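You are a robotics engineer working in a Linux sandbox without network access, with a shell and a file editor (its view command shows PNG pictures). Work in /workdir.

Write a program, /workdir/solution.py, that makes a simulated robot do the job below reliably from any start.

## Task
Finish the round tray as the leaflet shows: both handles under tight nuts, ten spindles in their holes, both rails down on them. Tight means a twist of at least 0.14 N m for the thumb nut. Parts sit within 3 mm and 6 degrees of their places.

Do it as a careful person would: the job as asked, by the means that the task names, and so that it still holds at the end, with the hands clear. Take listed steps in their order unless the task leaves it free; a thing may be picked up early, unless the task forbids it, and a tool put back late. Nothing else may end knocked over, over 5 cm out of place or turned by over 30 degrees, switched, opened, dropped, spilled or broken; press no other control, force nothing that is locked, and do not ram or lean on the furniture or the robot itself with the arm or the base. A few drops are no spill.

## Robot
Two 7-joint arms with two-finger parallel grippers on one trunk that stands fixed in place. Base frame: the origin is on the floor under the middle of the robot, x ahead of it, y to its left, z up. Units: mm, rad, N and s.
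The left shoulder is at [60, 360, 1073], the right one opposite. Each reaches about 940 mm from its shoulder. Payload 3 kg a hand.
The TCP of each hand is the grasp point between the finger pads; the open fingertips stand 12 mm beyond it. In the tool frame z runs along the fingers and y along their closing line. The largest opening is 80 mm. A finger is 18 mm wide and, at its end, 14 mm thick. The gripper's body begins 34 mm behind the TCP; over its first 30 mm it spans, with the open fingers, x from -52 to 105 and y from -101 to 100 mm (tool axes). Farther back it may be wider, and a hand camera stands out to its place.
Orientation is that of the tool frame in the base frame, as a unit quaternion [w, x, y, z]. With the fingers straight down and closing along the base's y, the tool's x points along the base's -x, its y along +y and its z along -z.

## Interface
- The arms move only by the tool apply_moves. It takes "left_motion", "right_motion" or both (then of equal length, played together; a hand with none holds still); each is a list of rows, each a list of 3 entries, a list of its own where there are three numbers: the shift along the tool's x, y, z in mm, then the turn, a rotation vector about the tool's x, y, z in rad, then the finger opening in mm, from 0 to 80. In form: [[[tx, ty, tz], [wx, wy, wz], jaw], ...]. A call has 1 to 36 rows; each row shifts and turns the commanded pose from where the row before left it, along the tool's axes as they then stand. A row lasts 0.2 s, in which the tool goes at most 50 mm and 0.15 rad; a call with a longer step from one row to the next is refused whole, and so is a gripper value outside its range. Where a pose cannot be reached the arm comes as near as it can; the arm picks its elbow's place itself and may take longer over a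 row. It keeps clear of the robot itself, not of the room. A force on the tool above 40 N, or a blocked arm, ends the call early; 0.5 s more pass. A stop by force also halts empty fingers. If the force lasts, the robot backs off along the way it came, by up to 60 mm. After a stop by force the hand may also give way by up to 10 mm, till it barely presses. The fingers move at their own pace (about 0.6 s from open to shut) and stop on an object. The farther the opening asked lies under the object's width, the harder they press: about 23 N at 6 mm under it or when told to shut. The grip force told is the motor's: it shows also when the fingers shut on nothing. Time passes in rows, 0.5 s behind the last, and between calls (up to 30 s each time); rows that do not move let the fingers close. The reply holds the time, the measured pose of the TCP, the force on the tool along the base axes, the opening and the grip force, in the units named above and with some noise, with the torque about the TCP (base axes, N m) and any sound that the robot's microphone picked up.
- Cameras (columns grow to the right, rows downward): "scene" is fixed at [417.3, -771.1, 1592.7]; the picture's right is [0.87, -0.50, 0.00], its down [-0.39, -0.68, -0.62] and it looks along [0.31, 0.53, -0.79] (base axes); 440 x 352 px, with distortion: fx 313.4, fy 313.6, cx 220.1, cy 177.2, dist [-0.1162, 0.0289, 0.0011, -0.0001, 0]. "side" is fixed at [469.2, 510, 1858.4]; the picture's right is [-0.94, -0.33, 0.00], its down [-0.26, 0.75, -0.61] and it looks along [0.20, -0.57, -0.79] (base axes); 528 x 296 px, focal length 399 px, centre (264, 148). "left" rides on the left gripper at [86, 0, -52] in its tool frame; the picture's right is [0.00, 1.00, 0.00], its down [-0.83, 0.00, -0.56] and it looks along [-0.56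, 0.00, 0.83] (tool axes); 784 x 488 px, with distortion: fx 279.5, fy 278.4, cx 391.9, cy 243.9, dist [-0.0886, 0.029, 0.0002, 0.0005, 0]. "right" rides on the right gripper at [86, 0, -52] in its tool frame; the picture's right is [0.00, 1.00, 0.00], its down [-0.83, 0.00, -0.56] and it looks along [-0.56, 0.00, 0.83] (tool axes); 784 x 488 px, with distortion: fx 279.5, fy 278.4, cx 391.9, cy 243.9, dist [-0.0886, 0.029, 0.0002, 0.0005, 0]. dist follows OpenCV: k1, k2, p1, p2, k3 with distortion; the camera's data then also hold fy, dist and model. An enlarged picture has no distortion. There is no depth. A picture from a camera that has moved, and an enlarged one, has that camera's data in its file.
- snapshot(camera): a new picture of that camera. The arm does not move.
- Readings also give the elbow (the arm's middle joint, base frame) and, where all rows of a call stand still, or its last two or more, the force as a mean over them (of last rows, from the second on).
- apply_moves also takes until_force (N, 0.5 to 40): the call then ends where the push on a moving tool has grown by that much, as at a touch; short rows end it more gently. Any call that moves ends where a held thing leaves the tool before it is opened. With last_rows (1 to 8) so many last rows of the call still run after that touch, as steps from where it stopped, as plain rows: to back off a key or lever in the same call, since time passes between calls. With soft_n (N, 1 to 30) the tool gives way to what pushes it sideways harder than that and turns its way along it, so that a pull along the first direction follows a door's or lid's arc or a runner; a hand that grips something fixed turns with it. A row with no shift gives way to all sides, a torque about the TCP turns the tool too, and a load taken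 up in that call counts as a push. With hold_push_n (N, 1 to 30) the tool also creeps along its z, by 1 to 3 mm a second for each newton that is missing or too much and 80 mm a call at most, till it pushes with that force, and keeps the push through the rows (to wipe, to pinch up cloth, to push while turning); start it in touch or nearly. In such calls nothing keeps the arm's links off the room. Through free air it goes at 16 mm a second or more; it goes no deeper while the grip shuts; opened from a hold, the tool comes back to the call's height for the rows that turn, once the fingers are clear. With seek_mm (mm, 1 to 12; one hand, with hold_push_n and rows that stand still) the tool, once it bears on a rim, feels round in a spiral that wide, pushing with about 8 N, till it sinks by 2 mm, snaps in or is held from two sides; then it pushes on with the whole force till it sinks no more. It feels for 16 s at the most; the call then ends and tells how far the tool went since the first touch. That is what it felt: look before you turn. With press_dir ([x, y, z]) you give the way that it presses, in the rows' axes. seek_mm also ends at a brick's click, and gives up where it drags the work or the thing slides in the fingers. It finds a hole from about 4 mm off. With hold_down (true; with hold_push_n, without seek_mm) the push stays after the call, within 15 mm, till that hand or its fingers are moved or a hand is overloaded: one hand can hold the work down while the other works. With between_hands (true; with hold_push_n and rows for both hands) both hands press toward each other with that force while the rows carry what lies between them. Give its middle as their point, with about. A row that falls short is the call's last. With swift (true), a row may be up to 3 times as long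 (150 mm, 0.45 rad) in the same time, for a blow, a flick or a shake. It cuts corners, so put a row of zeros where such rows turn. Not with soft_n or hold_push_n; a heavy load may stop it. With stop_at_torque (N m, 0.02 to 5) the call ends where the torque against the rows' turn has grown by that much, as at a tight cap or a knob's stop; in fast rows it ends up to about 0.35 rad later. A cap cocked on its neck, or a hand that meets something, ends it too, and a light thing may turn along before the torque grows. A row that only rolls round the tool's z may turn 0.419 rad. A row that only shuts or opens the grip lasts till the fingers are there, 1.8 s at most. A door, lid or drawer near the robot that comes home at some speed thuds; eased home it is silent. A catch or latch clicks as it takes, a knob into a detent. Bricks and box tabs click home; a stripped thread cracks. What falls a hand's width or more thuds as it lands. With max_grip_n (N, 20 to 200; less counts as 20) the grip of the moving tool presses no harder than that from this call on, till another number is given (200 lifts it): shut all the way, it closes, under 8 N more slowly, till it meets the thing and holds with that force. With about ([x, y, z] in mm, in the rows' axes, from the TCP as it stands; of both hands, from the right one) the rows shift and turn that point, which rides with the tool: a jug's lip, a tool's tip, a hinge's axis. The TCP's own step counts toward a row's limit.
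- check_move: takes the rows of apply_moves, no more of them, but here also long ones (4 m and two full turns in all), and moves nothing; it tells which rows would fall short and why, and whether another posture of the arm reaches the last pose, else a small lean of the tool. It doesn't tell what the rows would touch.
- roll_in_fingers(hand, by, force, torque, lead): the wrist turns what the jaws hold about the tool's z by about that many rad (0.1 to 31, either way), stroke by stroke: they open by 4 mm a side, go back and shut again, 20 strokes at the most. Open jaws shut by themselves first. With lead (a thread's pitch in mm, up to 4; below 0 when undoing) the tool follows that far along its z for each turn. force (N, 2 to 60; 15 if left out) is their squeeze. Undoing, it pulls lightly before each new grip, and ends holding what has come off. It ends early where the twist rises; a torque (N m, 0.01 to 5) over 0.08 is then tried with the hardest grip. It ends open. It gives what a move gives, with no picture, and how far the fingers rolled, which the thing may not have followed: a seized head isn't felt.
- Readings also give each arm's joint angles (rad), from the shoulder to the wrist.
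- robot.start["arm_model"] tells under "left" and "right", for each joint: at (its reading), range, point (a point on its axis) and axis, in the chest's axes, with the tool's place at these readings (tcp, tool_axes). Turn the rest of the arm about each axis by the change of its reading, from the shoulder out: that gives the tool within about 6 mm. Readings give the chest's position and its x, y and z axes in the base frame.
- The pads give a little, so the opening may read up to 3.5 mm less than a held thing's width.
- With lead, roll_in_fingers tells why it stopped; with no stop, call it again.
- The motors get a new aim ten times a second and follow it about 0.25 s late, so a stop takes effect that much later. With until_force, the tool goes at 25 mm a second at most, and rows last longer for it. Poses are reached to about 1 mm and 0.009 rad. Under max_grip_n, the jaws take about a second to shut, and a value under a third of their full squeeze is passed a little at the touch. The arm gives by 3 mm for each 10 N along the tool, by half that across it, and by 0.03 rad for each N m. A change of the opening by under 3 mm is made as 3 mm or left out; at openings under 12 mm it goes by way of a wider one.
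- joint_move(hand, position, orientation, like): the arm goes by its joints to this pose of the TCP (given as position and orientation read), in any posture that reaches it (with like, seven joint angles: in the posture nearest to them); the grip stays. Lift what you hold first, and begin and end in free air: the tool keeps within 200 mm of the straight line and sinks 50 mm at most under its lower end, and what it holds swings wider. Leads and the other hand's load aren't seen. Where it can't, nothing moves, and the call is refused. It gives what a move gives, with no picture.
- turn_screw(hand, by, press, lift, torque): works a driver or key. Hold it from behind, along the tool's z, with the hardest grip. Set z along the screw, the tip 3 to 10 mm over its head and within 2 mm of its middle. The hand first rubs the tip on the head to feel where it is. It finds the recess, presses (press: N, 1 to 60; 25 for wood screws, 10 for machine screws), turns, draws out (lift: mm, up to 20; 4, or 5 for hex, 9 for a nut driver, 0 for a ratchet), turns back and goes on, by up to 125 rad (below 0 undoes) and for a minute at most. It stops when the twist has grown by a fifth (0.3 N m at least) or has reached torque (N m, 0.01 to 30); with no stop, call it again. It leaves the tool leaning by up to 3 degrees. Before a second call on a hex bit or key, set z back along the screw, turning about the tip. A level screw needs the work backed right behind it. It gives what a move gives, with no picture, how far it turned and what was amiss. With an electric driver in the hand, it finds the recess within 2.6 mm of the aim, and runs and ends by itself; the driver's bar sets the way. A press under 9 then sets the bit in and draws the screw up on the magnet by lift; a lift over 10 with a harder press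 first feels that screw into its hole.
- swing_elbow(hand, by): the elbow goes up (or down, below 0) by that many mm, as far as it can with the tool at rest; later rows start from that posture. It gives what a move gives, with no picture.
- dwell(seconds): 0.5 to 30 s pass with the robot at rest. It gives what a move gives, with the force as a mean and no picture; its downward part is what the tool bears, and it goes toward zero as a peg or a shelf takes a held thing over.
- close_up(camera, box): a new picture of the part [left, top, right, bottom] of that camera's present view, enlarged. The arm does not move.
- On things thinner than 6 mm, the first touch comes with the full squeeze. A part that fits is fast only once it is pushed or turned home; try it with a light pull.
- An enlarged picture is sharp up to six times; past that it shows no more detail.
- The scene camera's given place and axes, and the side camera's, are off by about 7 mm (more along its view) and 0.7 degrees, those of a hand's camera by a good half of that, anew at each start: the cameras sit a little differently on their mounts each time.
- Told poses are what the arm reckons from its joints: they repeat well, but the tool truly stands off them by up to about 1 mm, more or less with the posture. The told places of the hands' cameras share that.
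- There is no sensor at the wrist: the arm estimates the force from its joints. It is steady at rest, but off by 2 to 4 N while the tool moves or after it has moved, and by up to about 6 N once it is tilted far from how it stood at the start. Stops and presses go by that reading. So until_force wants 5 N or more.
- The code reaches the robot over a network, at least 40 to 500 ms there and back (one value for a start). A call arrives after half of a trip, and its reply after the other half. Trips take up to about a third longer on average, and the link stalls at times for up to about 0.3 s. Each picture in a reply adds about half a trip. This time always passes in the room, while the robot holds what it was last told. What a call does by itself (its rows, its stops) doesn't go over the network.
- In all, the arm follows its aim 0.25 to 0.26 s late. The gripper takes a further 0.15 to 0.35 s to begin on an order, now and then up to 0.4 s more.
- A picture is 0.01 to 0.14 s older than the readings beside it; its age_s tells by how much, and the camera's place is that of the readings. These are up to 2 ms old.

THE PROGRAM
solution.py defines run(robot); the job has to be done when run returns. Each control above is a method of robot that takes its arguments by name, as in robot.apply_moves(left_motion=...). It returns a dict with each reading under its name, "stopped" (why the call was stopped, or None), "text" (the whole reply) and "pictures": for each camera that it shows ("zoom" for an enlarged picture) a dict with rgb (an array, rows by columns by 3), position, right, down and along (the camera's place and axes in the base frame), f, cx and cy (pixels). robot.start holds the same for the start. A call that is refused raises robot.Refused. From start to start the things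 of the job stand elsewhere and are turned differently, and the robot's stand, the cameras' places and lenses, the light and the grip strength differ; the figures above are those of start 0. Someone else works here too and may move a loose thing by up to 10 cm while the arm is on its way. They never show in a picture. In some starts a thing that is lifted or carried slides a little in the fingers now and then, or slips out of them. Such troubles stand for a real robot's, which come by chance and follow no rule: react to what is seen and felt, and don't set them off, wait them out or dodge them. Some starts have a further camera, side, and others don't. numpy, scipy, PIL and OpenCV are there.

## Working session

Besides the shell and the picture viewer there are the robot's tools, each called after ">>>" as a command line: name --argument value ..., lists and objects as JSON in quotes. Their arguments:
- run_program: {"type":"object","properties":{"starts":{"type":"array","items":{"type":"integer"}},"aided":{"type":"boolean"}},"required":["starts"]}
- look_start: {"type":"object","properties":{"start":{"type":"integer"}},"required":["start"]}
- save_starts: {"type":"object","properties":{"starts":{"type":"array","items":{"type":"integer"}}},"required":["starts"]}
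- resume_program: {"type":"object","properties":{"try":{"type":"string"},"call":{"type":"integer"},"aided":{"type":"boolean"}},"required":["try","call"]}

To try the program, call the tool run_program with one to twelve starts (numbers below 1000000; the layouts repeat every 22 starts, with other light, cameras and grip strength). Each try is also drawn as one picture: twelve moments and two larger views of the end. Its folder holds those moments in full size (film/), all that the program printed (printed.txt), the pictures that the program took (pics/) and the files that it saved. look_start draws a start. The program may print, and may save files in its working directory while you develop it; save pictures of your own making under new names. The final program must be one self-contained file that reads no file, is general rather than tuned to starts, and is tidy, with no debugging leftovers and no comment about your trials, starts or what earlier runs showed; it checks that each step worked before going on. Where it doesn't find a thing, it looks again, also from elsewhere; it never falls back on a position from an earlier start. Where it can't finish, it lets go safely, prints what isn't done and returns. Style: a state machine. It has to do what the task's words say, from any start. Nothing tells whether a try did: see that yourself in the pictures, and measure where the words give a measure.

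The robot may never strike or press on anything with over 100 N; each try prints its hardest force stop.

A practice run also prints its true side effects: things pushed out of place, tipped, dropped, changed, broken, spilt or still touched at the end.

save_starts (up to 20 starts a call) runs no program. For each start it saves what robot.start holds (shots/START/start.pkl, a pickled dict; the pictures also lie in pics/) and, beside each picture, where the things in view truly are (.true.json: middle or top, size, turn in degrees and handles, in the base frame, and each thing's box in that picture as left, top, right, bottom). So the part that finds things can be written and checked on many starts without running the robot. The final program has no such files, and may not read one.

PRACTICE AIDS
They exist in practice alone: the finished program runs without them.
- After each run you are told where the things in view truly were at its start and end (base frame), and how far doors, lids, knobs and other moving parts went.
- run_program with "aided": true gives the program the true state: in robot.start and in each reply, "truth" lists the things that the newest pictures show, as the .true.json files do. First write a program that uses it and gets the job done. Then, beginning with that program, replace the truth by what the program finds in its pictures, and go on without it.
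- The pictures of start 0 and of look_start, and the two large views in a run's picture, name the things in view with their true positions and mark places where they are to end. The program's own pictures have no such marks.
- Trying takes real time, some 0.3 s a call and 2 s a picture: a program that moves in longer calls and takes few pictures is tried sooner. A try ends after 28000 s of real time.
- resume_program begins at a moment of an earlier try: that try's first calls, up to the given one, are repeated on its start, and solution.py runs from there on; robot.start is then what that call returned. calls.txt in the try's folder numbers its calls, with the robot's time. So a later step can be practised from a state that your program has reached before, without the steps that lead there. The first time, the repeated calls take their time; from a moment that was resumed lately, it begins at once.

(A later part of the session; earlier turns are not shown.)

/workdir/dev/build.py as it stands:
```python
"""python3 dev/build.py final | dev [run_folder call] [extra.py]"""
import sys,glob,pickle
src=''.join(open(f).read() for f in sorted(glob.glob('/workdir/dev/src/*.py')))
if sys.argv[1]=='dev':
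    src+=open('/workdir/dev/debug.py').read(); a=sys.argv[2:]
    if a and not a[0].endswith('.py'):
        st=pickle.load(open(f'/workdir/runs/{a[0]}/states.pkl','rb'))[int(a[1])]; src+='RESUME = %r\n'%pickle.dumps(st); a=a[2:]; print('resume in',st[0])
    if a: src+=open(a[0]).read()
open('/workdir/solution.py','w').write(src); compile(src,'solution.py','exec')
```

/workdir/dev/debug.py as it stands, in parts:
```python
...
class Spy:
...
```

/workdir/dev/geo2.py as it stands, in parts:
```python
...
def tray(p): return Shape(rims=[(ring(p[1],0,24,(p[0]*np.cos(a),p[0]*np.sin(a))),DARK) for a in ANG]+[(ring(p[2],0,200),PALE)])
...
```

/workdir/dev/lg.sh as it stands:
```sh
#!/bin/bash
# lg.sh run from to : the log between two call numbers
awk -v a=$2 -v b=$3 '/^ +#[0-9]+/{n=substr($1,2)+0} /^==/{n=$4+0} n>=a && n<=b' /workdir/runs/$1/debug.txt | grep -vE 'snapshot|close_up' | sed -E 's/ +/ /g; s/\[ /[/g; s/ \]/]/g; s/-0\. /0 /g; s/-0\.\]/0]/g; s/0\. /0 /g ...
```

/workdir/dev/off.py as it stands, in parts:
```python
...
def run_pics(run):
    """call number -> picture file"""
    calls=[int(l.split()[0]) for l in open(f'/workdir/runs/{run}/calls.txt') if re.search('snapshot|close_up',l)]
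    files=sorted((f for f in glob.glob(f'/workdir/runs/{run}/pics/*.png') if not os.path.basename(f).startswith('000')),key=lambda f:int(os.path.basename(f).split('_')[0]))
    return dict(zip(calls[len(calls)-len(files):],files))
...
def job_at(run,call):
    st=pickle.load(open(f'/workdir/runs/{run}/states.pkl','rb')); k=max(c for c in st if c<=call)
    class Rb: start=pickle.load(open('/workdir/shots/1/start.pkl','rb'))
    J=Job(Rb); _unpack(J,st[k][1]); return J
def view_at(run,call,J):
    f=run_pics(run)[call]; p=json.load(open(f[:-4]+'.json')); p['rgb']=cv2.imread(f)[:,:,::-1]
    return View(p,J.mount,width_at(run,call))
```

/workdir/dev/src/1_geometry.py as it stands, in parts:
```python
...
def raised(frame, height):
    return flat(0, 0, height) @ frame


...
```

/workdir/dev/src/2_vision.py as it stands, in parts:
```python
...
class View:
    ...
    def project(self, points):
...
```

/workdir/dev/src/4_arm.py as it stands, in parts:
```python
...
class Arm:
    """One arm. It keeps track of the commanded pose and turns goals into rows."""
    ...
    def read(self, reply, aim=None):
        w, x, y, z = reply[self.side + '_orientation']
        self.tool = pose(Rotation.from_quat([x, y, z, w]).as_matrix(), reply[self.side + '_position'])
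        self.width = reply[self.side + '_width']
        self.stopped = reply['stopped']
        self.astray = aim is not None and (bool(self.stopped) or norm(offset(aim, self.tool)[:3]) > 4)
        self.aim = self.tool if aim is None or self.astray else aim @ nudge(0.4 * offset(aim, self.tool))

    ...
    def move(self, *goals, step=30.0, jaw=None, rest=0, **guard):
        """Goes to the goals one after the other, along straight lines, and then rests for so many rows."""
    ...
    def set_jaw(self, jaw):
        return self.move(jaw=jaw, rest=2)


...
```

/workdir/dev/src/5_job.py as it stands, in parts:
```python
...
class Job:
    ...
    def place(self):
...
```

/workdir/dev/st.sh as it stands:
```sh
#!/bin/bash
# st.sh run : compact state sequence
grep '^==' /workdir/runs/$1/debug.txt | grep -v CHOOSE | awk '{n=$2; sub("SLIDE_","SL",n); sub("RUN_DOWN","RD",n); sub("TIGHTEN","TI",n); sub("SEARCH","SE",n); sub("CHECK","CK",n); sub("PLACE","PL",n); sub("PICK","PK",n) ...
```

```bash
cd /workdir; dev/st.sh 029_start0; dev/lg.sh 029_start0 742 783 170
```

```text
PARK_LEFT0 FIND_TRAY1 CALIBRATE5 SE19 PK35 PL43 CK53 PK56 PL65 CK75 PK78 PL87 CK102 RD105 RD132 TI136 PK176 SE181 PK190 PL198 CK216 RD219 RD246 TI250 SLTRAY289 PK310 PL318 CK337 RD340 RD370 TI374 PK405 PL414 CK435 RD438 RD465 TI469 SLHOLDER506 SE519 PK528 PL536 CK548 PK551 PL560 CK575 PK578 PL587 CK599 PK602 PL611 CK623 PK626 PL635 CK647 PK650 PL659 CK671 SLTRAY674 PK695 PL703 CK717 PK720 PL729 CK741 PK744 PL753 CK777 SE797 PK805 PL813 LEAVE829 
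 #742 t1625 n4 [597.2 -219.1 808.3] y1.88 [0 -0.01] f [0.5 -1.5 0.8] w 28.1 
 #743 t1627 n5 [597. -218.9 833.2] y1.88 [0 -0.01] f [0.2 -1.8 0.6] w 28.1 
 fit tray v1 r3.0 0.99 [733.1 -261.1 759.3] d [0.3 -0.2 0.2 0 0 -0.1]
 marks 0.99
 fit spindle v1 r4.0 1.00 [596.6 -219. 775.9] d [0.1 0.1 -0.3 0 -0.2 0]
== CHOOSE call 744 t1627 cpu81 near spindle 2 try0
== PICK call 744 t1627 cpu81 near spindle 3 try0
 #745 t1629 n2 [596.1 -219.3 866.1] y1.88 [0 -0.01] f [-0.7 0 1.9] w 28.1 
 #746 t1632 n14 [583.2 108.9 866.7] y2.36 [0 0.01] f [-0.5 -1.5 1.5] w 28.1 
 fit spindle v1 r4.0 1.00 [583.5 108.4 756.9] d [0.1 -0.5 -0.1 0 0 0]
 #748 t1637 n16 [583.3 107.9 799.1] y2.36 [0 0.01] f [-0.1 -2.1 2.] w 28.1 
 fit spindle v1 r4.0 0.97 [583.3 108.1 757.] d [-0.1 -0.3 0 0 0 0]
 #750 t1639 n3 [583. 108.4 789.4] y2.36 [0 -0.01] f [-0.9 -1.1 2.2] w 28.1 
 #751 t1641 n8 [583.4 108.2 769.] y2.36 [0 -0.01] f [-1.1 0.5 1.9] w 28.1 
 #752 t1643 n2 [583.3 108.1 769.] y2.36 [0.01 0] f [0.5 -1.4 2.6] w 15.5 g23 
 #753 t1644 n5 [583.2 108. 783.9] y2.36 [0.01 0] f [-0.3 -1.6 0.5] w 15.5 g23 
== PLACE call 753 t1644 cpu82 near spindle 3 try1
 #754 t1646 n5 [583.9 107.6 866.5] y2.36 [0 0] f [-0.3 -0.4 1.2] w 15.5 g23 
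 #755 t1650 n16 [592.2 -268.2 866.] y1.62 [0 0] f [-0.6 -0.2 1.6] w 15.5 g23 
 fit spindle-held v1 r2.0 1.00 [591.7 -267.5 854.1] d [-0.1 0.7 0.1 0.2 0 0]
 fit tray v1 r4.0 0.93 [733.3 -261.2 759.6] d [0.1 -0.1 0.6 0 0 0.1]
 marks 0.93
 #757 t1655 n14 [591.6 -269.6 811.7] y1.62 [0 0] f [-1.4 -1.5 1.3] w 15.5 g23 
 fit spindle-held v2 r2.0 0.98 [591.4 -268.7 800] d [-0.1 0.1 0.1 0.2 0 0]
 fit tray v1 r2.0 0.87 [733.1 -261.1 759.5] d [-0.2 0.1 0.5 0 0 0]
 marks 0.83
 #760 t1658 n5 [591.1 -268.6 801.7] y1.62 [0 -0.01] f [-1.5 -2.1 2.] w 15.5 g23 
 #761 t1659 n3 [591.1 -268.6 801.7] y1.62 [0 -0.01] f [-1.5 -2. 2.] w 15.5 g23 
 #762 t1661 n3 [590.5 -269.6 801.9] y1.62 [0 -0.01] f [-1.8 -0.4 2.2] w 15.5 g23 
 #763 t1664 n14 [590.4 -269.1 788.8] y1.62 [0 -0.01] f [-0.3 -2.2 2.] w 15.5 g24 
 fit spindle-held v2 r2.0 0.60 [589.7 -268.1 777.3] d [0 -0.2 0.1 -0.1 0 0]
 fit spindle-held v2 r3.5 0.63 [589.8 -268.9 778.] d [0.1 -1. 0.9 -0.2 0.3 0]
 fit spindle-held v2 r3.5 0.63 [589.8 -268.7 777.9] d [0.1 -0.9 3.8 -0.4 0.3 0]
 fit spindle-held v2 r3.5 0.63 [589.8 -268.6 777.9] d [0.1 -0.7 6.7 -0.6 0.2 0]
 fit spindle-held v2 r3.5 0.34 [589.8 -269.7 765.3] d [0.1 -1.8 -1.9 0.4 0.6 0]
 #766 t1667 n5 [590.8 -269.2 866.9] y1.62 [0 -0.01] f [0.5 -1.1 1.] w 15.5 g23 
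 #767 t1669 n4 [590.8 -269.2 866.7] y1.62 [0 -0.01] f [0.3 -0.8 1.5] w 15.5 g23 
 fit spindle-held v1 r2.0 0.95 [590.4 -268.5 855.] d [0.1 0.1 0 0 0 0]
 fit tray v1 r4.0 0.89 [733.2 -261.2 760] d [0.2 -0.1 1. 0 0 0]
 marks 0.90
 #769 t1673 n14 [590.4 -269.5 811.7] y1.62 [0 -0.01] f [-1. -1.6 2.3] w 15.5 g24 
 fit spindle-held v2 r2.0 1.00 [589.9 -268.9 799.9] d [-0.1 -0.2 0.1 0.1 0 0]
 fit tray v1 r2.0 0.87 [732.9 -261.1 759.5] d [-0.3 0.1 0.5 0 0 0]
 marks 0.83
 #772 t1676 n5 [590.2 -269.5 801.3] y1.62 [0 -0.01] f [-1.2 -1.4 2.] w 15.5 g23 
 #773 t1680 n13 [590.8 -269.1 789.] y1.62 [-0.01 -0.01] f [-0.5 -0.5 2.6] w 15.5 g23 
 fit spindle-held v2 r2.0 0.63 [590.4 -268.8 777.5] d [0 -0.3 0.1 -0.1 0 0]
 fit spindle-held v2 r3.5 0.63 [590.5 -269.4 778.1] d [0.1 -0.9 0.7 -0.1 0.4 0]
 fit spindle-held v2 r3.5 0.63 [590.5 -269.3 778.] d [0.1 -0.8 3.6 -0.3 0.3 0]
 fit spindle-held v2 r3.5 0.64 [590.5 -269.2 777.9] d [0.1 -0.6 6.5 -0.5 0.3 0]
 fit spindle-held v2 r3.5 0.32 [590.4 -270.1 765.4] d [0 -1.6 -2. -1.9 0.1 0]
 fit tray v1 r2.0 0.85 [733.2 -261.6 759.5] d [0.3 -0.5 0.4 0 0 -0.2]
 marks 0.95
 #776 t1683 n2 [590.8 -269.1 789.] y1.62 [-0.01 -0.01] f [-0.4 -0.5 2.5] w 15.5 g23 
 #777 t1684 n2 [590.8 -269.1 789.] y1.62 [-0.01 -0.01] f [-0.5 -0.5 2.5] w 28.4 
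== CHECK call 777 t1684 cpu85 near spindle 3 try1
 #778 t1686 n4 [590.3 -269. 808.4] y1.62 [-0.01 -0.01] f [-0.6 -0.6 0.8] w 28.4 
 #779 t1688 n5 [590.3 -269.1 834.] y1.62 [-0.01 -0.01] f [-1.4 -2. 0.7] w 28.4 
 fit tray v1 r3.0 0.71 [733.3 -261.2 759.8] d [0 0.4 0.8 0 0 0.2]
 marks 0.65
 fit spindle v1 r4.0 0.48 [590.8 -268.6 777.5] d [0.4 0.3 0.7 0.5 1.3 0]
 fit spindle v1 r2.0 0.48 [590.8 -268.6 777.5] d [0.4 0.3 0.7 0.5 1.3 0]
 fit spindle v1 r7.0 0.48 [590.8 -268.6 777.5] d [0.4 0.3 0.7 0.5 1.3 0]
 #781 t1690 n2 [590.3 -268.9 867.] y1.62 [-0.01 -0.01] f [0.1 -1.1 0.1] w 28.4 
 #782 t1694 n16 [733.3 -261.2 949.8] y3.29 [0 0] f [-0.8 -1.3 1.4] w 79.9 
```

```bash
cd /workdir; cat > /tmp/v1.py <<'E'
exec(open('/workdir/dev/off.py').read())
run='029_start0'; J=job_at(run,753); P=run_pics(run)
ims=[]
for c in (759,765,775):
    v=view_at(run,c,J); ims.append(cv2.resize(v.rgb[:,:,::-1].astype(np.uint8),(588,366)))
r2=[]
for c in (758,774,780):
    v=view_at(run,c,J); p=v.project(J.tray@J.seat.place@np.array([0,0,0,1.]))[:2] if 0 else v.project((J.tray@J.seat.place)[:3,3])
    x,y=int(p[0]),int(p[1]); im=v.rgb[:,:,::-1].astype(np.uint8)[max(y-61,0):y+61,max(x-98,0):x+98]; r2.append(cv2.resize(im,(588,366),interpolation=cv2.INTER_CUBIC))
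cv2.imwrite('/tmp/a.png',np.vstack([np.hstack(ims),np.hstack(r2)]))
E
python3 /tmp/v1.py
```

```text
(no output)
```

View /tmp/a.png

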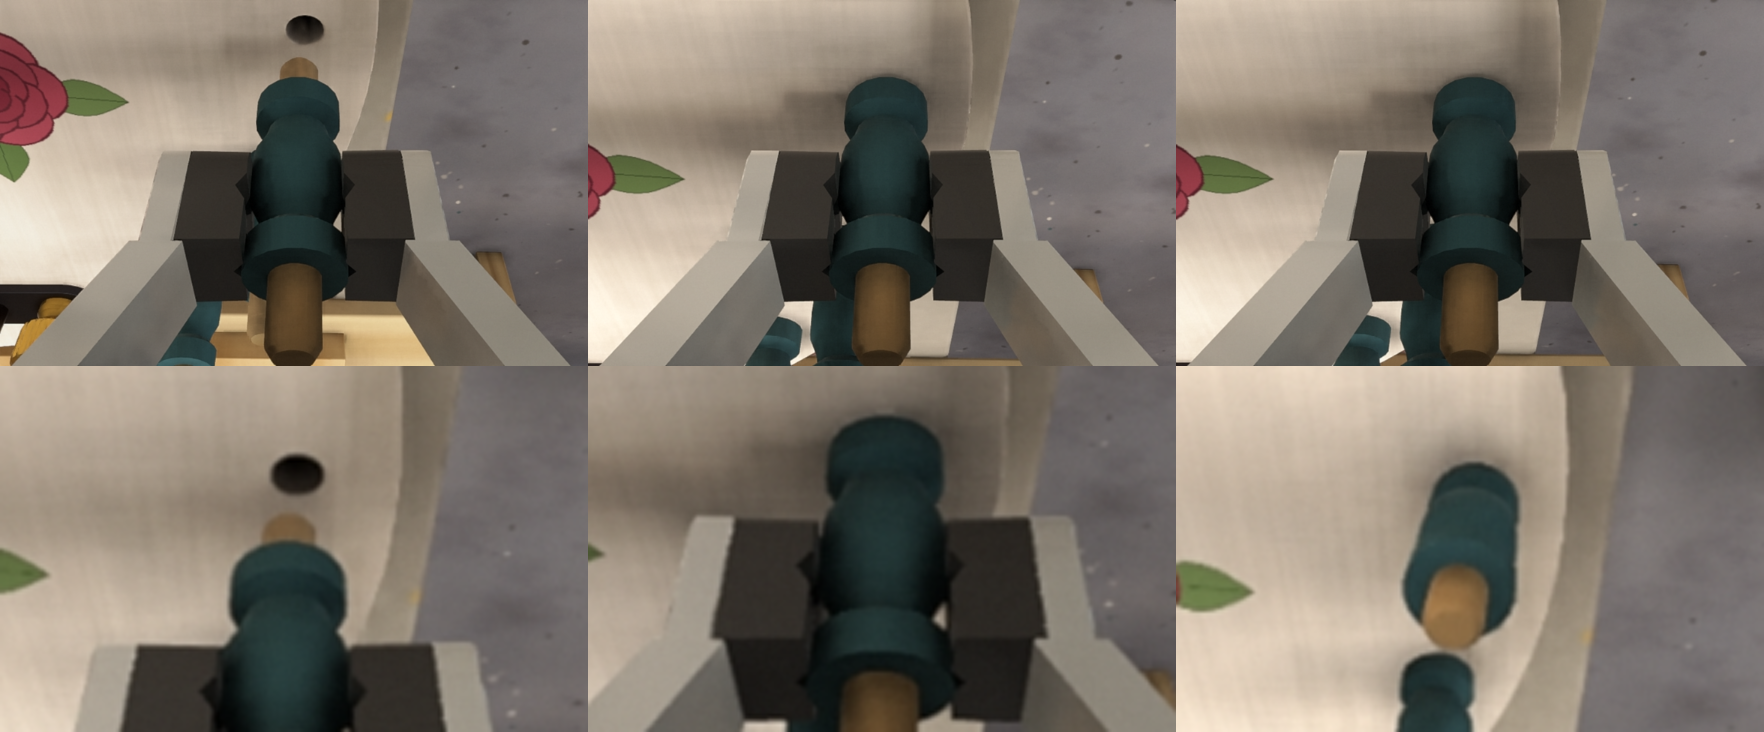

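```bash
cd /workdir; cat > /tmp/x1.py <<'E'
def run(robot):
    r = Spy(robot); arm = Arm(r, 'right'); arm.jaw = 0
    def pic(n):
        p = r.snapshot(camera='right')['pictures']['right']; cv2.imwrite(f'x{n}.png', np.asarray(p['rgb'])[:, :, ::-1])
    pic(0)
    arm.set_jaw(28); pic(1)
    arm.move(raised(arm.aim, 8), step=4); pic(2)
    arm.move(raised(arm.aim, 12), step=5); pic(3)
    arm.move(raised(arm.aim, 25), step=15, rest=3); pic(4)
    r.dwell(seconds=3); pic(5)
E
python3 dev/build.py dev /tmp/x1.py
```

```text
(no output)
```

>>> resume_program --try "029_start5" --call 479

```text
start 5: the program ran to its end; ended at 1140 s after 11 calls; force stops 0; side effects: none; picture: runs/030_start5/film.png
truly, at the start (base frame, mm): rose tray board middle [767.0, -246.0, 747.0], turned -91.0 degrees; spindle middle [870.0, 108.0, 758.0], turned -90.0 degrees; spindle middle [871.0, 43.0, 758.0], turned -90.0 degrees; spindle middle [871.0, -22.0, 758.0], turned -90.0 degrees; spindle middle [815.0, 107.0, 758.0], turned -90.0 degrees; spindle middle [816.0, 42.0, 758.0], turned -90.0 degrees; spindle middle [816.0, -23.0, 758.0], turned -90.0 degrees; spindle middle [760.0, 107.0, 758.0], turned -90.0 degrees; spindle middle [761.0, 42.0, 758.0], turned -90.0 degrees; spindle middle [761.0, -23.0, 758.0], turned -90.0 degrees; spindle middle [705.0, 107.0, 758.0], turned -90.0 degrees; curved rail middle [753.0, -507.0, 736.0], turned -12.0 degrees; bow handle middle [731.0, -613.0, 748.0], turned -102.0 degrees; curved rail middle [743.0, -558.0, 736.0], turned -12.0 degrees; bow handle middle [722.0, -657.0, 748.0], turned -102.0 degrees; thumb nut middle [652.0, 116.0, 739.0], turned 0.0 degrees
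truly, at the end (base frame, mm): rose tray board middle [680.0, -269.0, 747.0], turned -96.0 degrees; spindle middle [759.0, 107.0, 758.0], turned -91.0 degrees; spindle middle [758.0, 43.0, 758.0], turned -91.0 degrees; spindle middle [757.0, -22.0, 758.0], turned -91.0 degrees; spindle middle [704.0, 108.0, 758.0], turned -91.0 degrees; spindle middle [703.0, 44.0, 758.0], turned -91.0 degrees; spindle middle [702.0, -21.0, 758.0], turned -90.0 degrees; spindle middle [649.0, 109.0, 758.0], turned -91.0 degrees; spindle middle [619.0, -12.0, 749.0], turned -59.0 degrees; spindle middle [647.0, -20.0, 758.0], turned -91.0 degrees; spindle middle [594.0, 110.0, 758.0], turned -91.0 degrees; curved rail middle [753.0, -507.0, 736.0], turned -12.0 degrees; bow handle middle [693.0, -148.0, 779.0], turned 84.0 degrees; curved rail middle [743.0, -558.0, 736.0], turned -12.0 degrees; bow handle middle [668.0, -390.0, 779.0], turned -95.0 degrees; thumb nut middle [725.0, -396.0, 773.0], turned -46.0 degrees
```

```bash
cd /workdir; cat runs/030_start5/debug.txt; python3 - <<'E'
import cv2,numpy as np
ims=[cv2.imread(f'/workdir/runs/030_start5/x{n}.png')[40:400,160:624] for n in range(6)]
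cv2.imwrite('/tmp/a.png',np.vstack([np.hstack(ims[:3]),np.hstack(ims[3:])]))
E
```

```text
  #1 snapshot
  #2 t1130 apply n2 [642.1  41.2 770.3] y0.53 [0.15 0.09] f [ 0.1 -0.2  0.5] w 28.2   
  #3 snapshot
  #4 t1131 apply n2 [642.   41.6 778.6] y0.53 [0.15 0.09] f [0.  0.2 0.8] w 28.2   
  #5 snapshot
  #6 t1133 apply n3 [641.6  41.4 790.2] y0.53 [0.15 0.09] f [ 0.1 -1.2  0. ] w 28.2   
  #7 snapshot
  #8 t1135 apply n5 [641.6  41.7 815.6] y0.53 [0.15 0.09] f [-0.2  0.4 -0.2] w 28.2   
  #9 snapshot
  #10 t1140 dwell n0 [641.6  41.7 815.6] y0.53 [0.15 0.09] f [-0.2  0.5 -0.1] w 28.2   
  #11 snapshot
```

View /tmp/a.png

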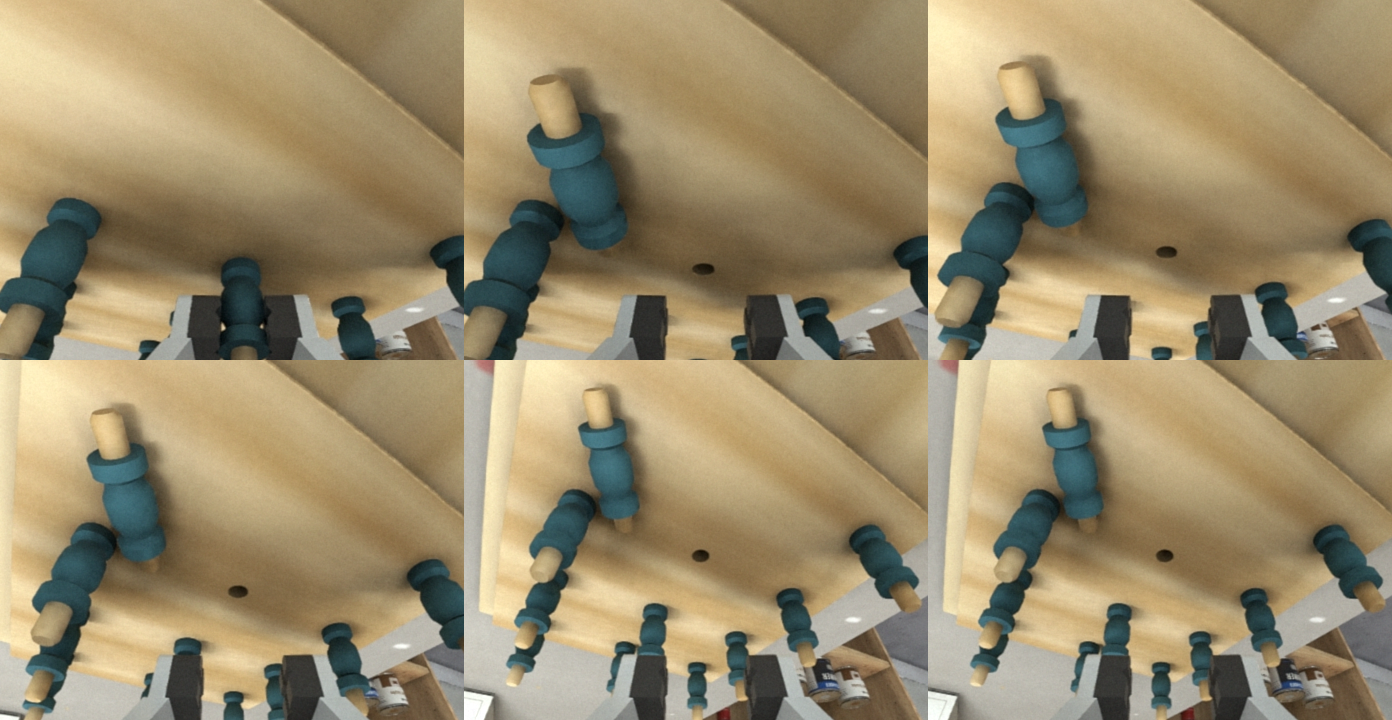

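```bash
cd /workdir; cat > /tmp/x1.py <<'E'
def run(robot):
    r = Spy(robot); arm = Arm(r, 'right'); arm.jaw = 0
    def pic(n):
        p = r.close_up(camera='right', box=[292,260,492,385])['pictures']['zoom']; cv2.imwrite(f'x{n}.png', np.asarray(p['rgb'])[:, :, ::-1])
    pic(0)
    for k, j in enumerate((13, 16.2, 19.3, 22.5, 28)):
        arm.set_jaw(j); pic(k + 1)
E
python3 dev/build.py dev /tmp/x1.py
cat > /tmp/m.sh <<'E'
#!/bin/bash
d=$(ls -d /workdir/runs/0* | tail -1); grep -vE 'snapshot|close_up' $d/debug.txt | cut -c1-200; python3 - $d <<'F'
import cv2,numpy as np,glob,sys
fs=sorted(glob.glob(sys.argv[1]+'/x*.png'))
ims=[cv2.resize(cv2.imread(f),(470,293),interpolation=cv2.INTER_AREA) for f in fs]
while len(ims)%3: ims.append(ims[0]*0)
cv2.imwrite('/tmp/a.png',np.vstack([np.hstack(ims[i:i+3]) for i in range(0,len(ims),3)]))
F
E
chmod +x /tmp/m.sh
```

```text
(no output)
```

>>> resume_program --try "029_start5" --call 479

```text
start 5: the program ran to its end; ended at 1138 s after 11 calls; force stops 0; side effects: none; picture: runs/031_start5/film.png
truly, at the start (base frame, mm): rose tray board middle [767.0, -246.0, 747.0], turned -91.0 degrees; spindle middle [870.0, 108.0, 758.0], turned -90.0 degrees; spindle middle [871.0, 43.0, 758.0], turned -90.0 degrees; spindle middle [871.0, -22.0, 758.0], turned -90.0 degrees; spindle middle [815.0, 107.0, 758.0], turned -90.0 degrees; spindle middle [816.0, 42.0, 758.0], turned -90.0 degrees; spindle middle [816.0, -23.0, 758.0], turned -90.0 degrees; spindle middle [760.0, 107.0, 758.0], turned -90.0 degrees; spindle middle [761.0, 42.0, 758.0], turned -90.0 degrees; spindle middle [761.0, -23.0, 758.0], turned -90.0 degrees; spindle middle [705.0, 107.0, 758.0], turned -90.0 degrees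; curved rail middle [753.0, -507.0, 736.0], turned -12.0 degrees; bow handle middle [731.0, -613.0, 748.0], turned -102.0 degrees; curved rail middle [743.0, -558.0, 736.0], turned -12.0 degrees; bow handle middle [722.0, -657.0, 748.0], turned -102.0 degrees; thumb nut middle [652.0, 116.0, 739.0], turned 0.0 degrees
truly, at the end (base frame, mm): rose tray board middle [680.0, -269.0, 747.0], turned -96.0 degrees; spindle middle [759.0, 107.0, 758.0], turned -91.0 degrees; spindle middle [758.0, 43.0, 758.0], turned -91.0 degrees; spindle middle [757.0, -22.0, 758.0], turned -91.0 degrees; spindle middle [704.0, 108.0, 758.0], turned -91.0 degrees; spindle middle [703.0, 44.0, 758.0], turned -91.0 degrees; spindle middle [702.0, -21.0, 758.0], turned -90.0 degrees; spindle middle [649.0, 109.0, 758.0], turned -91.0 degrees; spindle middle [574.0, 86.0, 749.0], turned 105.0 degrees; spindle middle [647.0, -20.0, 758.0], turned -91.0 degrees; spindle middle [594.0, 110.0, 758.0], turned -91.0 degrees; curved rail middle [753.0, -507.0, 736.0], turned -12.0 degrees; bow handle middle [693.0, -148.0, 779.0], turned 84.0 degrees; curved rail middle [743.0, -558.0, 736.0], turned -12.0 degrees; bow handle middle [668.0, -390.0, 779.0], turned -95.0 degrees; thumb nut middle [725.0, -396.0, 773.0], turned -46.0 degrees
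```

```bash
/tmp/m.sh
```

```text
  #2 t1129 apply n2 [642.6  41.4 771. ] y0.52 [0.16 0.09] f [ 2.1 -1.4  3.1] w 15.2 g26  
  #4 t1131 apply n2 [641.6  41.5 770.1] y0.53 [0.16 0.09] f [-0.3 -1.1  1. ] w 16.1   
  #6 t1134 apply n2 [641.7  41.5 770.2] y0.53 [0.16 0.09] f [-0.3 -1.1  1. ] w 19.2   
  #8 t1136 apply n2 [641.7  41.5 770.2] y0.53 [0.16 0.09] f [-0.4 -1.   1. ] w 22.0   
  #10 t1138 apply n2 [641.7  41.5 770.2] y0.53 [0.16 0.09] f [-0.3 -1.   1. ] w 28.2   
```

View /tmp/a.png

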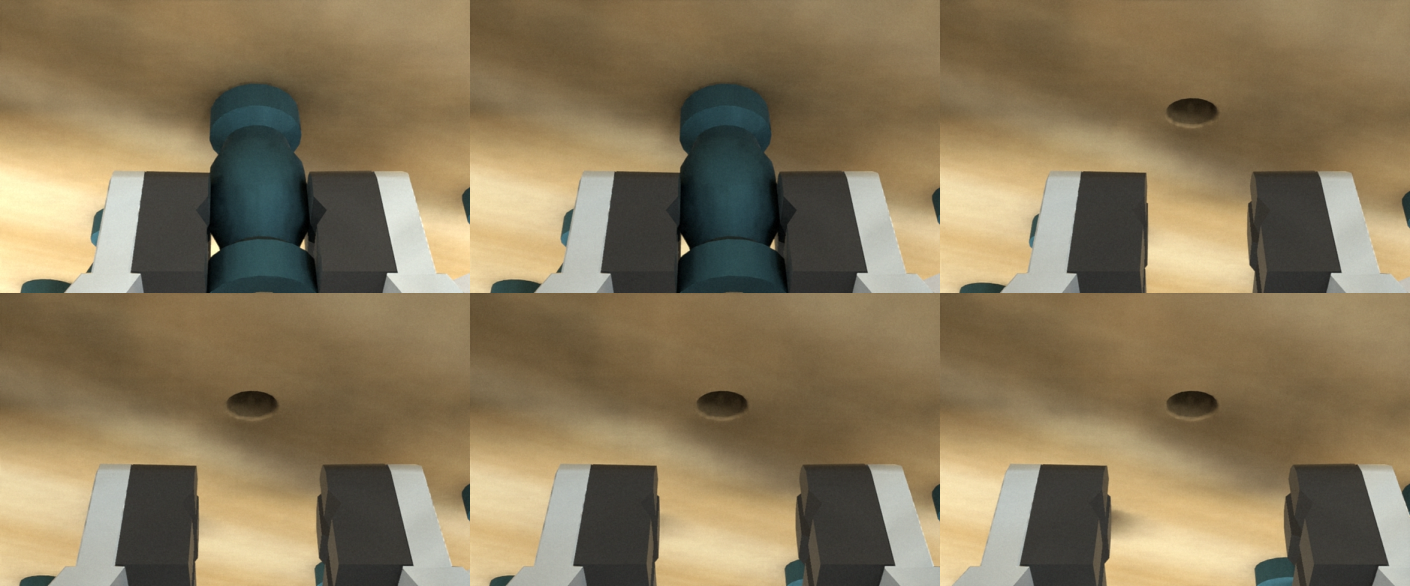

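```bash
cd /workdir; cat > /tmp/x1.py <<'E'
def run(robot):
    r = Spy(robot); arm = Arm(r, 'right'); arm.jaw = 0
    def pic(n):
        p = r.close_up(camera='right', box=[272,230,512,380])['pictures']['zoom']; cv2.imwrite(f'x{n}.png', np.asarray(p['rgb'])[:, :, ::-1])
    pic(0)
    arm.set_jaw(28); pic(1)
    arm.move(raised(arm.aim, 8), step=4); pic(2)
    arm.move(raised(arm.aim, 12), step=5); pic(3)
    arm.move(raised(arm.aim, 25), step=15, rest=3); pic(4)
    r.dwell(seconds=3); pic(5)
E
python3 dev/build.py dev /tmp/x1.py
```

```text
(no output)
```

>>> resume_program --try "029_start0" --call 776

```text
start 0: the program ran to its end; ended at 1695 s after 11 calls; force stops 0; side effects: none; picture: runs/032_start0/film.png
truly, at the start (base frame, mm): rose tray board middle [757.0, -256.0, 747.0], turned -87.0 degrees; spindle middle [872.0, 112.0, 758.0], turned -89.0 degrees; spindle middle [874.0, 47.0, 758.0], turned -89.0 degrees; spindle middle [875.0, -18.0, 758.0], turned -89.0 degrees; spindle middle [817.0, 111.0, 758.0], turned -89.0 degrees; spindle middle [819.0, 46.0, 758.0], turned -89.0 degrees; spindle middle [820.0, -19.0, 758.0], turned -89.0 degrees; spindle middle [762.0, 109.0, 758.0], turned -89.0 degrees; spindle middle [764.0, 44.0, 758.0], turned -89.0 degrees; spindle middle [765.0, -21.0, 758.0], turned -89.0 degrees; spindle middle [707.0, 108.0, 758.0], turned -89.0 degrees; curved rail middle [760.0, -493.0, 736.0], turned 4.0 degrees; bow handle middle [767.0, -600.0, 748.0], turned -86.0 degrees; curved rail middle [764.0, -545.0, 736.0], turned 4.0 degrees; bow handle middle [770.0, -645.0, 748.0], turned -86.0 degrees; thumb nut middle [654.0, 117.0, 739.0], turned 1.0 degrees
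truly, at the end (base frame, mm): rose tray board middle [733.0, -261.0, 747.0], turned -87.0 degrees; spindle middle [847.0, -347.0, 777.0], turned 154.0 degrees; spindle middle [869.0, -303.0, 777.0], turned -26.0 degrees; spindle middle [864.0, -205.0, 777.0], turned -107.0 degrees; spindle middle [875.0, -253.0, 777.0], turned -38.0 degrees; spindle middle [837.0, -163.0, 777.0], turned -102.0 degrees; spindle middle [596.0, -220.0, 777.0], turned -99.0 degrees; spindle middle [619.0, -175.0, 777.0], turned -86.0 degrees; spindle middle [653.0, 24.0, 749.0], turned -176.0 degrees; spindle middle [641.0, -21.0, 758.0], turned -108.0 degrees; spindle middle [590.0, -269.0, 777.0], turned -132.0 degrees; curved rail middle [857.0, -254.0, 801.0], turned -87.0 degrees; bow handle middle [726.0, -139.0, 779.0], turned 92.0 degrees; curved rail middle [764.0, -545.0, 736.0], turned 4.0 degrees; bow handle middle [740.0, -382.0, 779.0], turned -87.0 degrees; thumb nut middle [797.0, -380.0, 773.0], turned -35.0 degrees
```

```bash
/tmp/m.sh
```

```text
  #2 t1685 apply n2 [ 590.9 -269.2  789.2] y1.62 [-0.01 -0.01] f [-0.5 -0.5  2.5] w 28.4   
  #4 t1686 apply n2 [ 590.2 -269.2  796.7] y1.62 [-0.01 -0.01] f [-0.8 -1.  -0.4] w 28.4   
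  #6 t1688 apply n3 [ 590.3 -268.9  808.9] y1.62 [-0.01 -0.01] f [-1.1 -2.2  1.8] w 28.4   
  #8 t1691 apply n5 [ 590.2 -269.1  834.2] y1.62 [-0.01 -0.01] f [-1.5 -1.2  0.3] w 28.4   
  #10 t1695 dwell n0 [ 590.2 -269.1  834.2] y1.62 [-0.01 -0.01] f [-1.5 -1.3  0.3] w 28.4   
```

View /tmp/a.png

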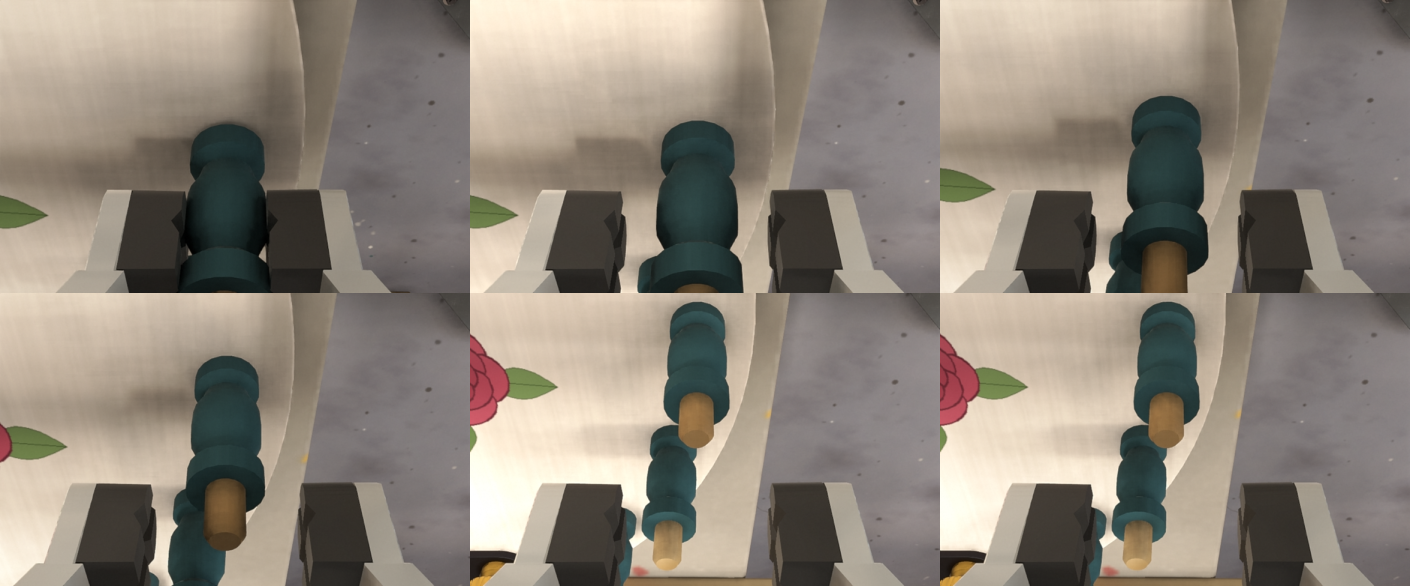

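```bash
cd /workdir; ls -l --time-style=full-iso runs/032_start0 runs/030_start5 | cut -c30-; nproc; grep -c . runs/029_start3/calls.txt; ls runs/029_start3/pics | grep -c png; head -3 runs/029_start3/calls.txt | cut -c1-200;  ls -l --time-style=full-iso runs/029_start3/pics | sed -n '2p;20p;100p;$p'; tail -2 runs/029_start3/debug.txt | cut -c1-100; grep '^==' runs/029_start3/debug.txt | tail -1
```

```text
182 1970-01-01 00:00:00.000000000 +0000 calls.txt
518 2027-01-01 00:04:29.927110357 +0000 debug.txt
096 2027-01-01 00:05:00.127111631 +0000 film
766 1970-01-01 00:00:00.000000000 +0000 film.png
096 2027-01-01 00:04:29.891431875 +0000 pics
  0 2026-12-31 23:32:36.002128216 +0000 printed.txt
831 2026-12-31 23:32:35.639300566 +0000 solution.py
532 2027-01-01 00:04:11.367109575 +0000 x0.png
239 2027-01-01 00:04:17.967109853 +0000 x1.png
002 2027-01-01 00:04:20.631109965 +0000 x2.png
177 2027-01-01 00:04:23.011110066 +0000 x3.png
788 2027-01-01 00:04:25.651110177 +0000 x4.png
954 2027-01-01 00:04:29.959110359 +0000 x5.png



308 1970-01-01 00:00:00.000000000 +0000 calls.txt
546 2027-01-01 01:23:56.655311410 +0000 debug.txt
096 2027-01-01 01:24:33.327312957 +0000 film
524 1970-01-01 00:00:00.000000000 +0000 film.png
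096 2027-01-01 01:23:56.622843745 +0000 pics
  0 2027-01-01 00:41:35.137602714 +0000 printed.txt
853 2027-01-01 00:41:34.855564753 +0000 solution.py
877 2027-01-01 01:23:43.671310862 +0000 x0.png
995 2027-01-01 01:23:47.071311006 +0000 x1.png
241 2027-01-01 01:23:48.875311082 +0000 x2.png
378 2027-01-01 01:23:50.751311161 +0000 x3.png
289 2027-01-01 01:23:53.023311257 +0000 x4.png
012 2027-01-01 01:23:56.687311411 +0000 x5.png
2
871
305
1 1.9 s apply_moves
2 4.1 s apply_moves
3 4.3 s snapshot
-rw-r--r-- 1 agent agent    260 1970-01-01 00:00:00.000000000 +0000 000_left.json
-rw-r--r-- 1 agent agent    277 1970-01-01 00:00:00.000000000 +0000 016_right.json
-rw-r--r-- 1 agent agent    271 1970-01-01 00:00:00.000000000 +0000 151_right.json
-rw-r--r-- 1 agent agent 539114 1970-01-01 00:00:00.000000000 +0000 927_right.png
== LEAVE call 870 t1709 cpu103  
  #871 t1718 apply n15 [ 500.3 -359.9 1023. ] y0.00 [0. 0.] f [-1.1  1.9  0.2] w 80.2   
== LEAVE call 870 t1709 cpu103  
```

```bash
cd /workdir; dev/lg.sh 029_start3 386 414 150; echo; dev/lg.sh 029_start0 198 216 150;  dev/lg.sh 029_start0 176 181 150; dev/lg.sh 029_start3 821 830 150
```

```text
 #386 t830 n5 [651.9 110.5 761.4] y3.41 [0 0.01] f [0.1 1.4 0.6] w 18.6 g29 
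== PLACE call 386 t830 cpu46 far right nut try1
 #387 t832 n6 [652. 110 866.5] y3.41 [0 0] f [-0.9 1. 1.] w 18.6 g29 
 #388 t837 n20 [732.3 -387.4 867.2] y2.85 [-0.01 -0.01] f [-1.5 0.1 1.1] w 18.6 g29 
 fit nut-held v1 r2.0 0.72 [732.2 -387.5 849.8] d [-0.1 0.1 0.1 0 0.1 0]
 fit nut-held v1 r3.5 0.98 [733.9 -388.1 850.7] d [1.6 -0.5 0.9 -0.6 -1.5 0]
 fit nut-held v1 r3.5 0.98 [733.6 -388. 850.5] d [1.4 -0.4 3.8 -0.7 -1.3 0]
 fit nut-held v1 r3.5 0.52 [726.6 -385.7 844.3] d [-5.6 1.9 0.5 2.3 7.2 0]
 fit nut-held v1 r3.5 0.24 [733.2 -387.8 838.8] d [1. -0.2 -1. -0.1 -0.7 0]
 fit tray v1 r4.0 0.99 [679.3 -264.3 759.8] d [-0.5 0.1 0 0 0 0.1]
 marks 1.00
 #390 t841 n16 [732. -387. 804.3] y2.85 [-0.02 0.02] f [-0.8 0.9 1.6] w 18.6 g29 
 fit nut-held v2 r2.0 1.00 [733.3 -387.3 787.9] d [-0.1 -0.1 0.1 0 0.1 0]
 fit tray v1 r2.0 1.00 [679.6 -264.4 759.9] d [0.2 -0.1 0.2 0 0 -0.1]
 marks 1.00
 #393 t844 n5 [731.9 -387.4 794.2] y2.85 [-0.02 0.02] f [-0.5 0.5 1.8] w 18.6 g29 
 #394 t845 n3 [732.6 -387.3 794.4] y2.85 [-0.02 0.02] f [-1. 0.1 1.3] w 18.6 g28 
 #395 t847 n9 [732.9 -387.2 792.6] y2.85 [-0.03 0.01] f [-1.7 0.2 2.5] w 18.6 g29 STOP row 6 : the force on the tool changed by as much as was asked; 
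 fit nut-held v2 r2.0 1.00 [734.4 -387.8 775.6] d [-0.1 -0.1 0 0 0.2 0]
 fit tray v1 r2.0 0.99 [679.8 -264.5 759.8] d [0.2 -0.1 0.1 0 0 0]
 marks 1.00
 #398 t848 n2 [732.9 -387.2 796.2] y2.85 [-0.03 0.01] f [-1.2 1. 2.1] w 18.6 g29 
 #399 t850 n3 [733. -387.3 793.4] y2.85 [-0.03 0.01] f [-0.4 0.8 1.8] w 18.6 g29 
 #400 t852 n8 [733. -387.4 792.3] y2.85 [-0.03 0.01] f [-0.3 0.4 1.6] w 18.6 g29 STOP row 5 : the force on the tool changed by as much as was asked; t
 fit nut-held v2 r2.0 1.00 [734.5 -387.8 775.6] d [0 0 0 0 0.1 0]
 fit tray v1 r2.0 0.99 [679.7 -264.5 759.9] d [-0.1 0 0.1 0 0 0]
 marks 1.00
 #403 t853 n2 [732.9 -387.3 796.] y2.85 [-0.03 0.01] f [-0.9 1. 0.7] w 18.6 g29 
 #404 t854 n3 [731.5 -386.6 793.4] y2.85 [-0.01 0.01] f [-1.1 1.3 1.1] w 18.6 g29 
 #405 t856 n8 [731.9 -386.9 792.] y2.85 [-0.01 0.01] f [-1.6 0.9 1.5] w 18.6 g30 STOP row 6 : the force on the tool changed by as much as was asked; t
 fit nut-held v2 r2.0 1.00 [733.3 -387.3 775.6] d [0 0 0 0 0.1 0]
 fit tray v1 r2.0 0.98 [679.4 -264.3 759.8] d [-0.3 0.2 0.1 0 0 0]
 marks 0.98
 #408 t858 n2 [731.7 -386.9 796.1] y2.85 [-0.01 0.01] f [-1.2 1. 0.8] w 18.6 g29 
 #409 t860 n3 [733.7 -387.3 793.9] y2.85 [-0.02 0.02] f [-2.7 0.8 0.7] w 18.6 g29 
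 #410 t862 n9 [733.6 -388.1 787.1] y2.85 [-0.02 0.02] f [-3.4 -0.5 1.] w 18.6 g29 
 fit nut-held v2 r2.0 1.00 [734.9 -388.1 770.6] d [0 0 0 0 0 0]
 fit tray v1 r2.0 0.99 [679.2 -264. 760] d [-0.2 0.3 0.3 0 0 -0.1]
 marks 1.00
 #413 t864 n2 [733.6 -388.1 787.1] y2.85 [-0.02 0.01] f [-3.8 -0.9 1.] w 18.6 g29 
 #414 t865 n2 [733.6 -388.1 787.1] y2.85 [-0.02 0.01] f [-2.3 0.8 0.7] w 30.8 
== CHECK call 414 t865 cpu48 far right nut try1

 #198 t466 n5 [657.3 -12.7 760.5] y3.15 [0 0] f [0.5 -1.3 0.7] w 19.3 g23 
== PLACE call 198 t466 cpu34 near right nut try2
 #199 t468 n6 [656.8 -13.2 865.4] y3.15 [0 0] f [-0.6 -0.5 0.9] w 19.3 g23 
 #200 t473 n25 [708.2 -382.8 866.5] y0.34 [0 0] f [-0.3 0.4 1.7] w 19.3 g23 
 fit nut-held v1 r2.0 0.78 [707.9 -382.5 849.5] d [0.8 0.3 0.2 0 -0.1 0]
 fit tray v1 r4.0 0.98 [756.6 -257.9 759.4] d [0.1 -0.5 0.3 0 0 0.1]
 marks 1.00
 #202 t478 n16 [706.7 -383.7 803.4] y0.33 [0 0] f [0.5 -1.7 1.6] w 19.3 g23 
 fit nut-held v2 r2.0 0.90 [707.2 -383.2 786.7] d [0.1 0.3 0.1 0 -0.1 0]
 fit tray v1 r2.0 0.94 [756.7 -258.2 759.7] d [0.1 -0.4 0.7 0 0 0.1]
 marks 0.97
 #205 t481 n5 [707.7 -384.1 794.1] y0.33 [0 0] f [1. -0.8 1.8] w 19.3 g23 
 #206 t482 n3 [707.1 -384.9 794.1] y0.34 [0 -0.01] f [0 -0.8 1.8] w 19.3 g23 
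 #207 t485 n8 [707.7 -385. 790.7] y0.34 [0 -0.01] f [-1.8 -0.6 7.7] w 19.3 g23 
 fit nut-held v2 r2.0 0.98 [707.5 -384.4 773.7] d [-0.2 0.1 0 0.1 -0.1 0]
 fit tray v1 r2.0 0.92 [756.6 -258.2 759.9] d [-0.1 0.1 0.9 0 0 -0.1]
 marks 0.94
 #210 t487 n4 [707.6 -384.9 793.7] y0.34 [0 -0.01] f [-0.3 -1.7 1.6] w 19.3 g23 
 #211 t489 n3 [707. -384.3 793.3] y0.33 [0 0] f [0.4 -1.1 1.7] w 19.3 g23 
 #212 t491 n8 [706.9 -384.1 785.4] y0.33 [0 0] f [0.4 0.3 2.9] w 19.3 g23 STOP row 8 : the force on the tool changed by as much as was asked; the comm
 fit nut-held v2 r2.0 1.00 [706.7 -383.6 768.8] d [0.1 0 0 0 -0.1 0]
 fit tray v1 r2.0 0.87 [755.8 -259.1 760] d [-0.8 -0.9 0.9 0 0 -0.2]
 marks 0.94
 #215 t493 n2 [706.9 -384.1 785.4] y0.33 [0 0] f [0.2 -0.3 2.8] w 19.3 g23 
 #216 t495 n2 [706.9 -384. 785.4] y0.33 [0 0] f [0.4 -0.4 2.8] w 31.3 
== CHECK call 216 t495 cpu35 near right nut try2
 fit nut v2 r4.0 0.93 [690 -139.9 763.7] d [-0.2 0.2 0.1 0 0 0]
== CHOOSE call 176 t409 cpu29 near left nut try2
== PICK call 176 t409 cpu30 near right nut try0
 #177 t412 n3 [690.6 -139.4 866.6] y0.78 [0 0] f [0 -0.4 2.] w 31.1 
 #178 t417 n22 [656.6 18.1 866.6] y3.14 [0 0] f [-0.1 -0.7 0.6] w 31.1 
 fit nut v1 r4.0 0.94 [655.9 17.5 728.3] d [-0.7 -0.2 0 0 0 0.1]
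 #180 t423 n21 [656.2 17.6 775.2] y3.15 [0 0] f [0.4 -0.2 1.2] w 31.1 
 fit nut v1 r4.0 0.21 [659.1 18.5 728.1] d [3.2 0.9 -0.2 0 0 0]
 fit nut v1 r2.0 0.20 [658.9 17.4 728.1] d [3. -0.1 -0.2 0 0 0]
 fit nut v1 r7.0 0.18 [658.8 17.7 728.1] d [2.9 0.1 -0.2 0 0 0]
== SEARCH call 181 t423 cpu30 near right nut try1
 fit tray v1 r3.0 0.91 [758.5 -261.6 759.9] d [0.1 0.2 0.2 0 0 0.1]
 marks 0.89
 fit spindle v1 r4.0 1.00 [641.8 -344.4 776.8] d [0 0 -0.2 0 -0.1 0]
== CHOOSE call 821 t1611 cpu91 near spindle 5 try0
== PICK call 821 t1611 cpu91 near rail try0
 #822 t1613 n2 [641.4 -344.7 866.7] y1.49 [0.01 0.11] f [-0.8 0.7 0.2] w 28.1 
 #823 t1617 n16 [772.9 -529.7 866.7] y0.03 [0 0] f [-2.2 0.5 0.5] w 31.9 
 fit rail v1 r4.0 0.89 [773.8 -529.4 728.9] d [0.1 -0.2 -0.1 0 0 -0.1]
 #825 t1622 n21 [773.3 -530.1 774.2] y0.03 [0 0] f [-1.7 -0.1 1.6] w 31.9 
 fit rail v1 r4.0 0.86 [774.1 -529.4 729.1] d [0.3 0.1 0.1 0 0 0]
 fit rail v1 r2.0 0.86 [774.1 -529.4 729.1] d [0.3 0.1 0.1 0 0 0]
 fit rail v1 r7.0 0.86 [774.1 -529.4 729.1] d [0.3 0.1 0.1 0 0 0]
 #827 t1623 n2 [773.8 -529.8 764.8] y0.03 [0 0] f [-2.1 0.7 1.1] w 31.9 
 #828 t1626 n8 [774.3 -529.2 744.5] y0.03 [0 0] f [-1.7 1.1 1.7] w 31.9 
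 #829 t1627 n2 [774.5 -528.9 744.6] y0.04 [0 0] f [-1.5 0.4 1.6] w 0.0 g22 
 #830 t1628 n2 [774.5 -528.9 744.6] y0.04 [0 0] f [-1.7 0.3 1.8] w 31.9 
== SEARCH call 830 t1628 cpu92 near rail try1
```

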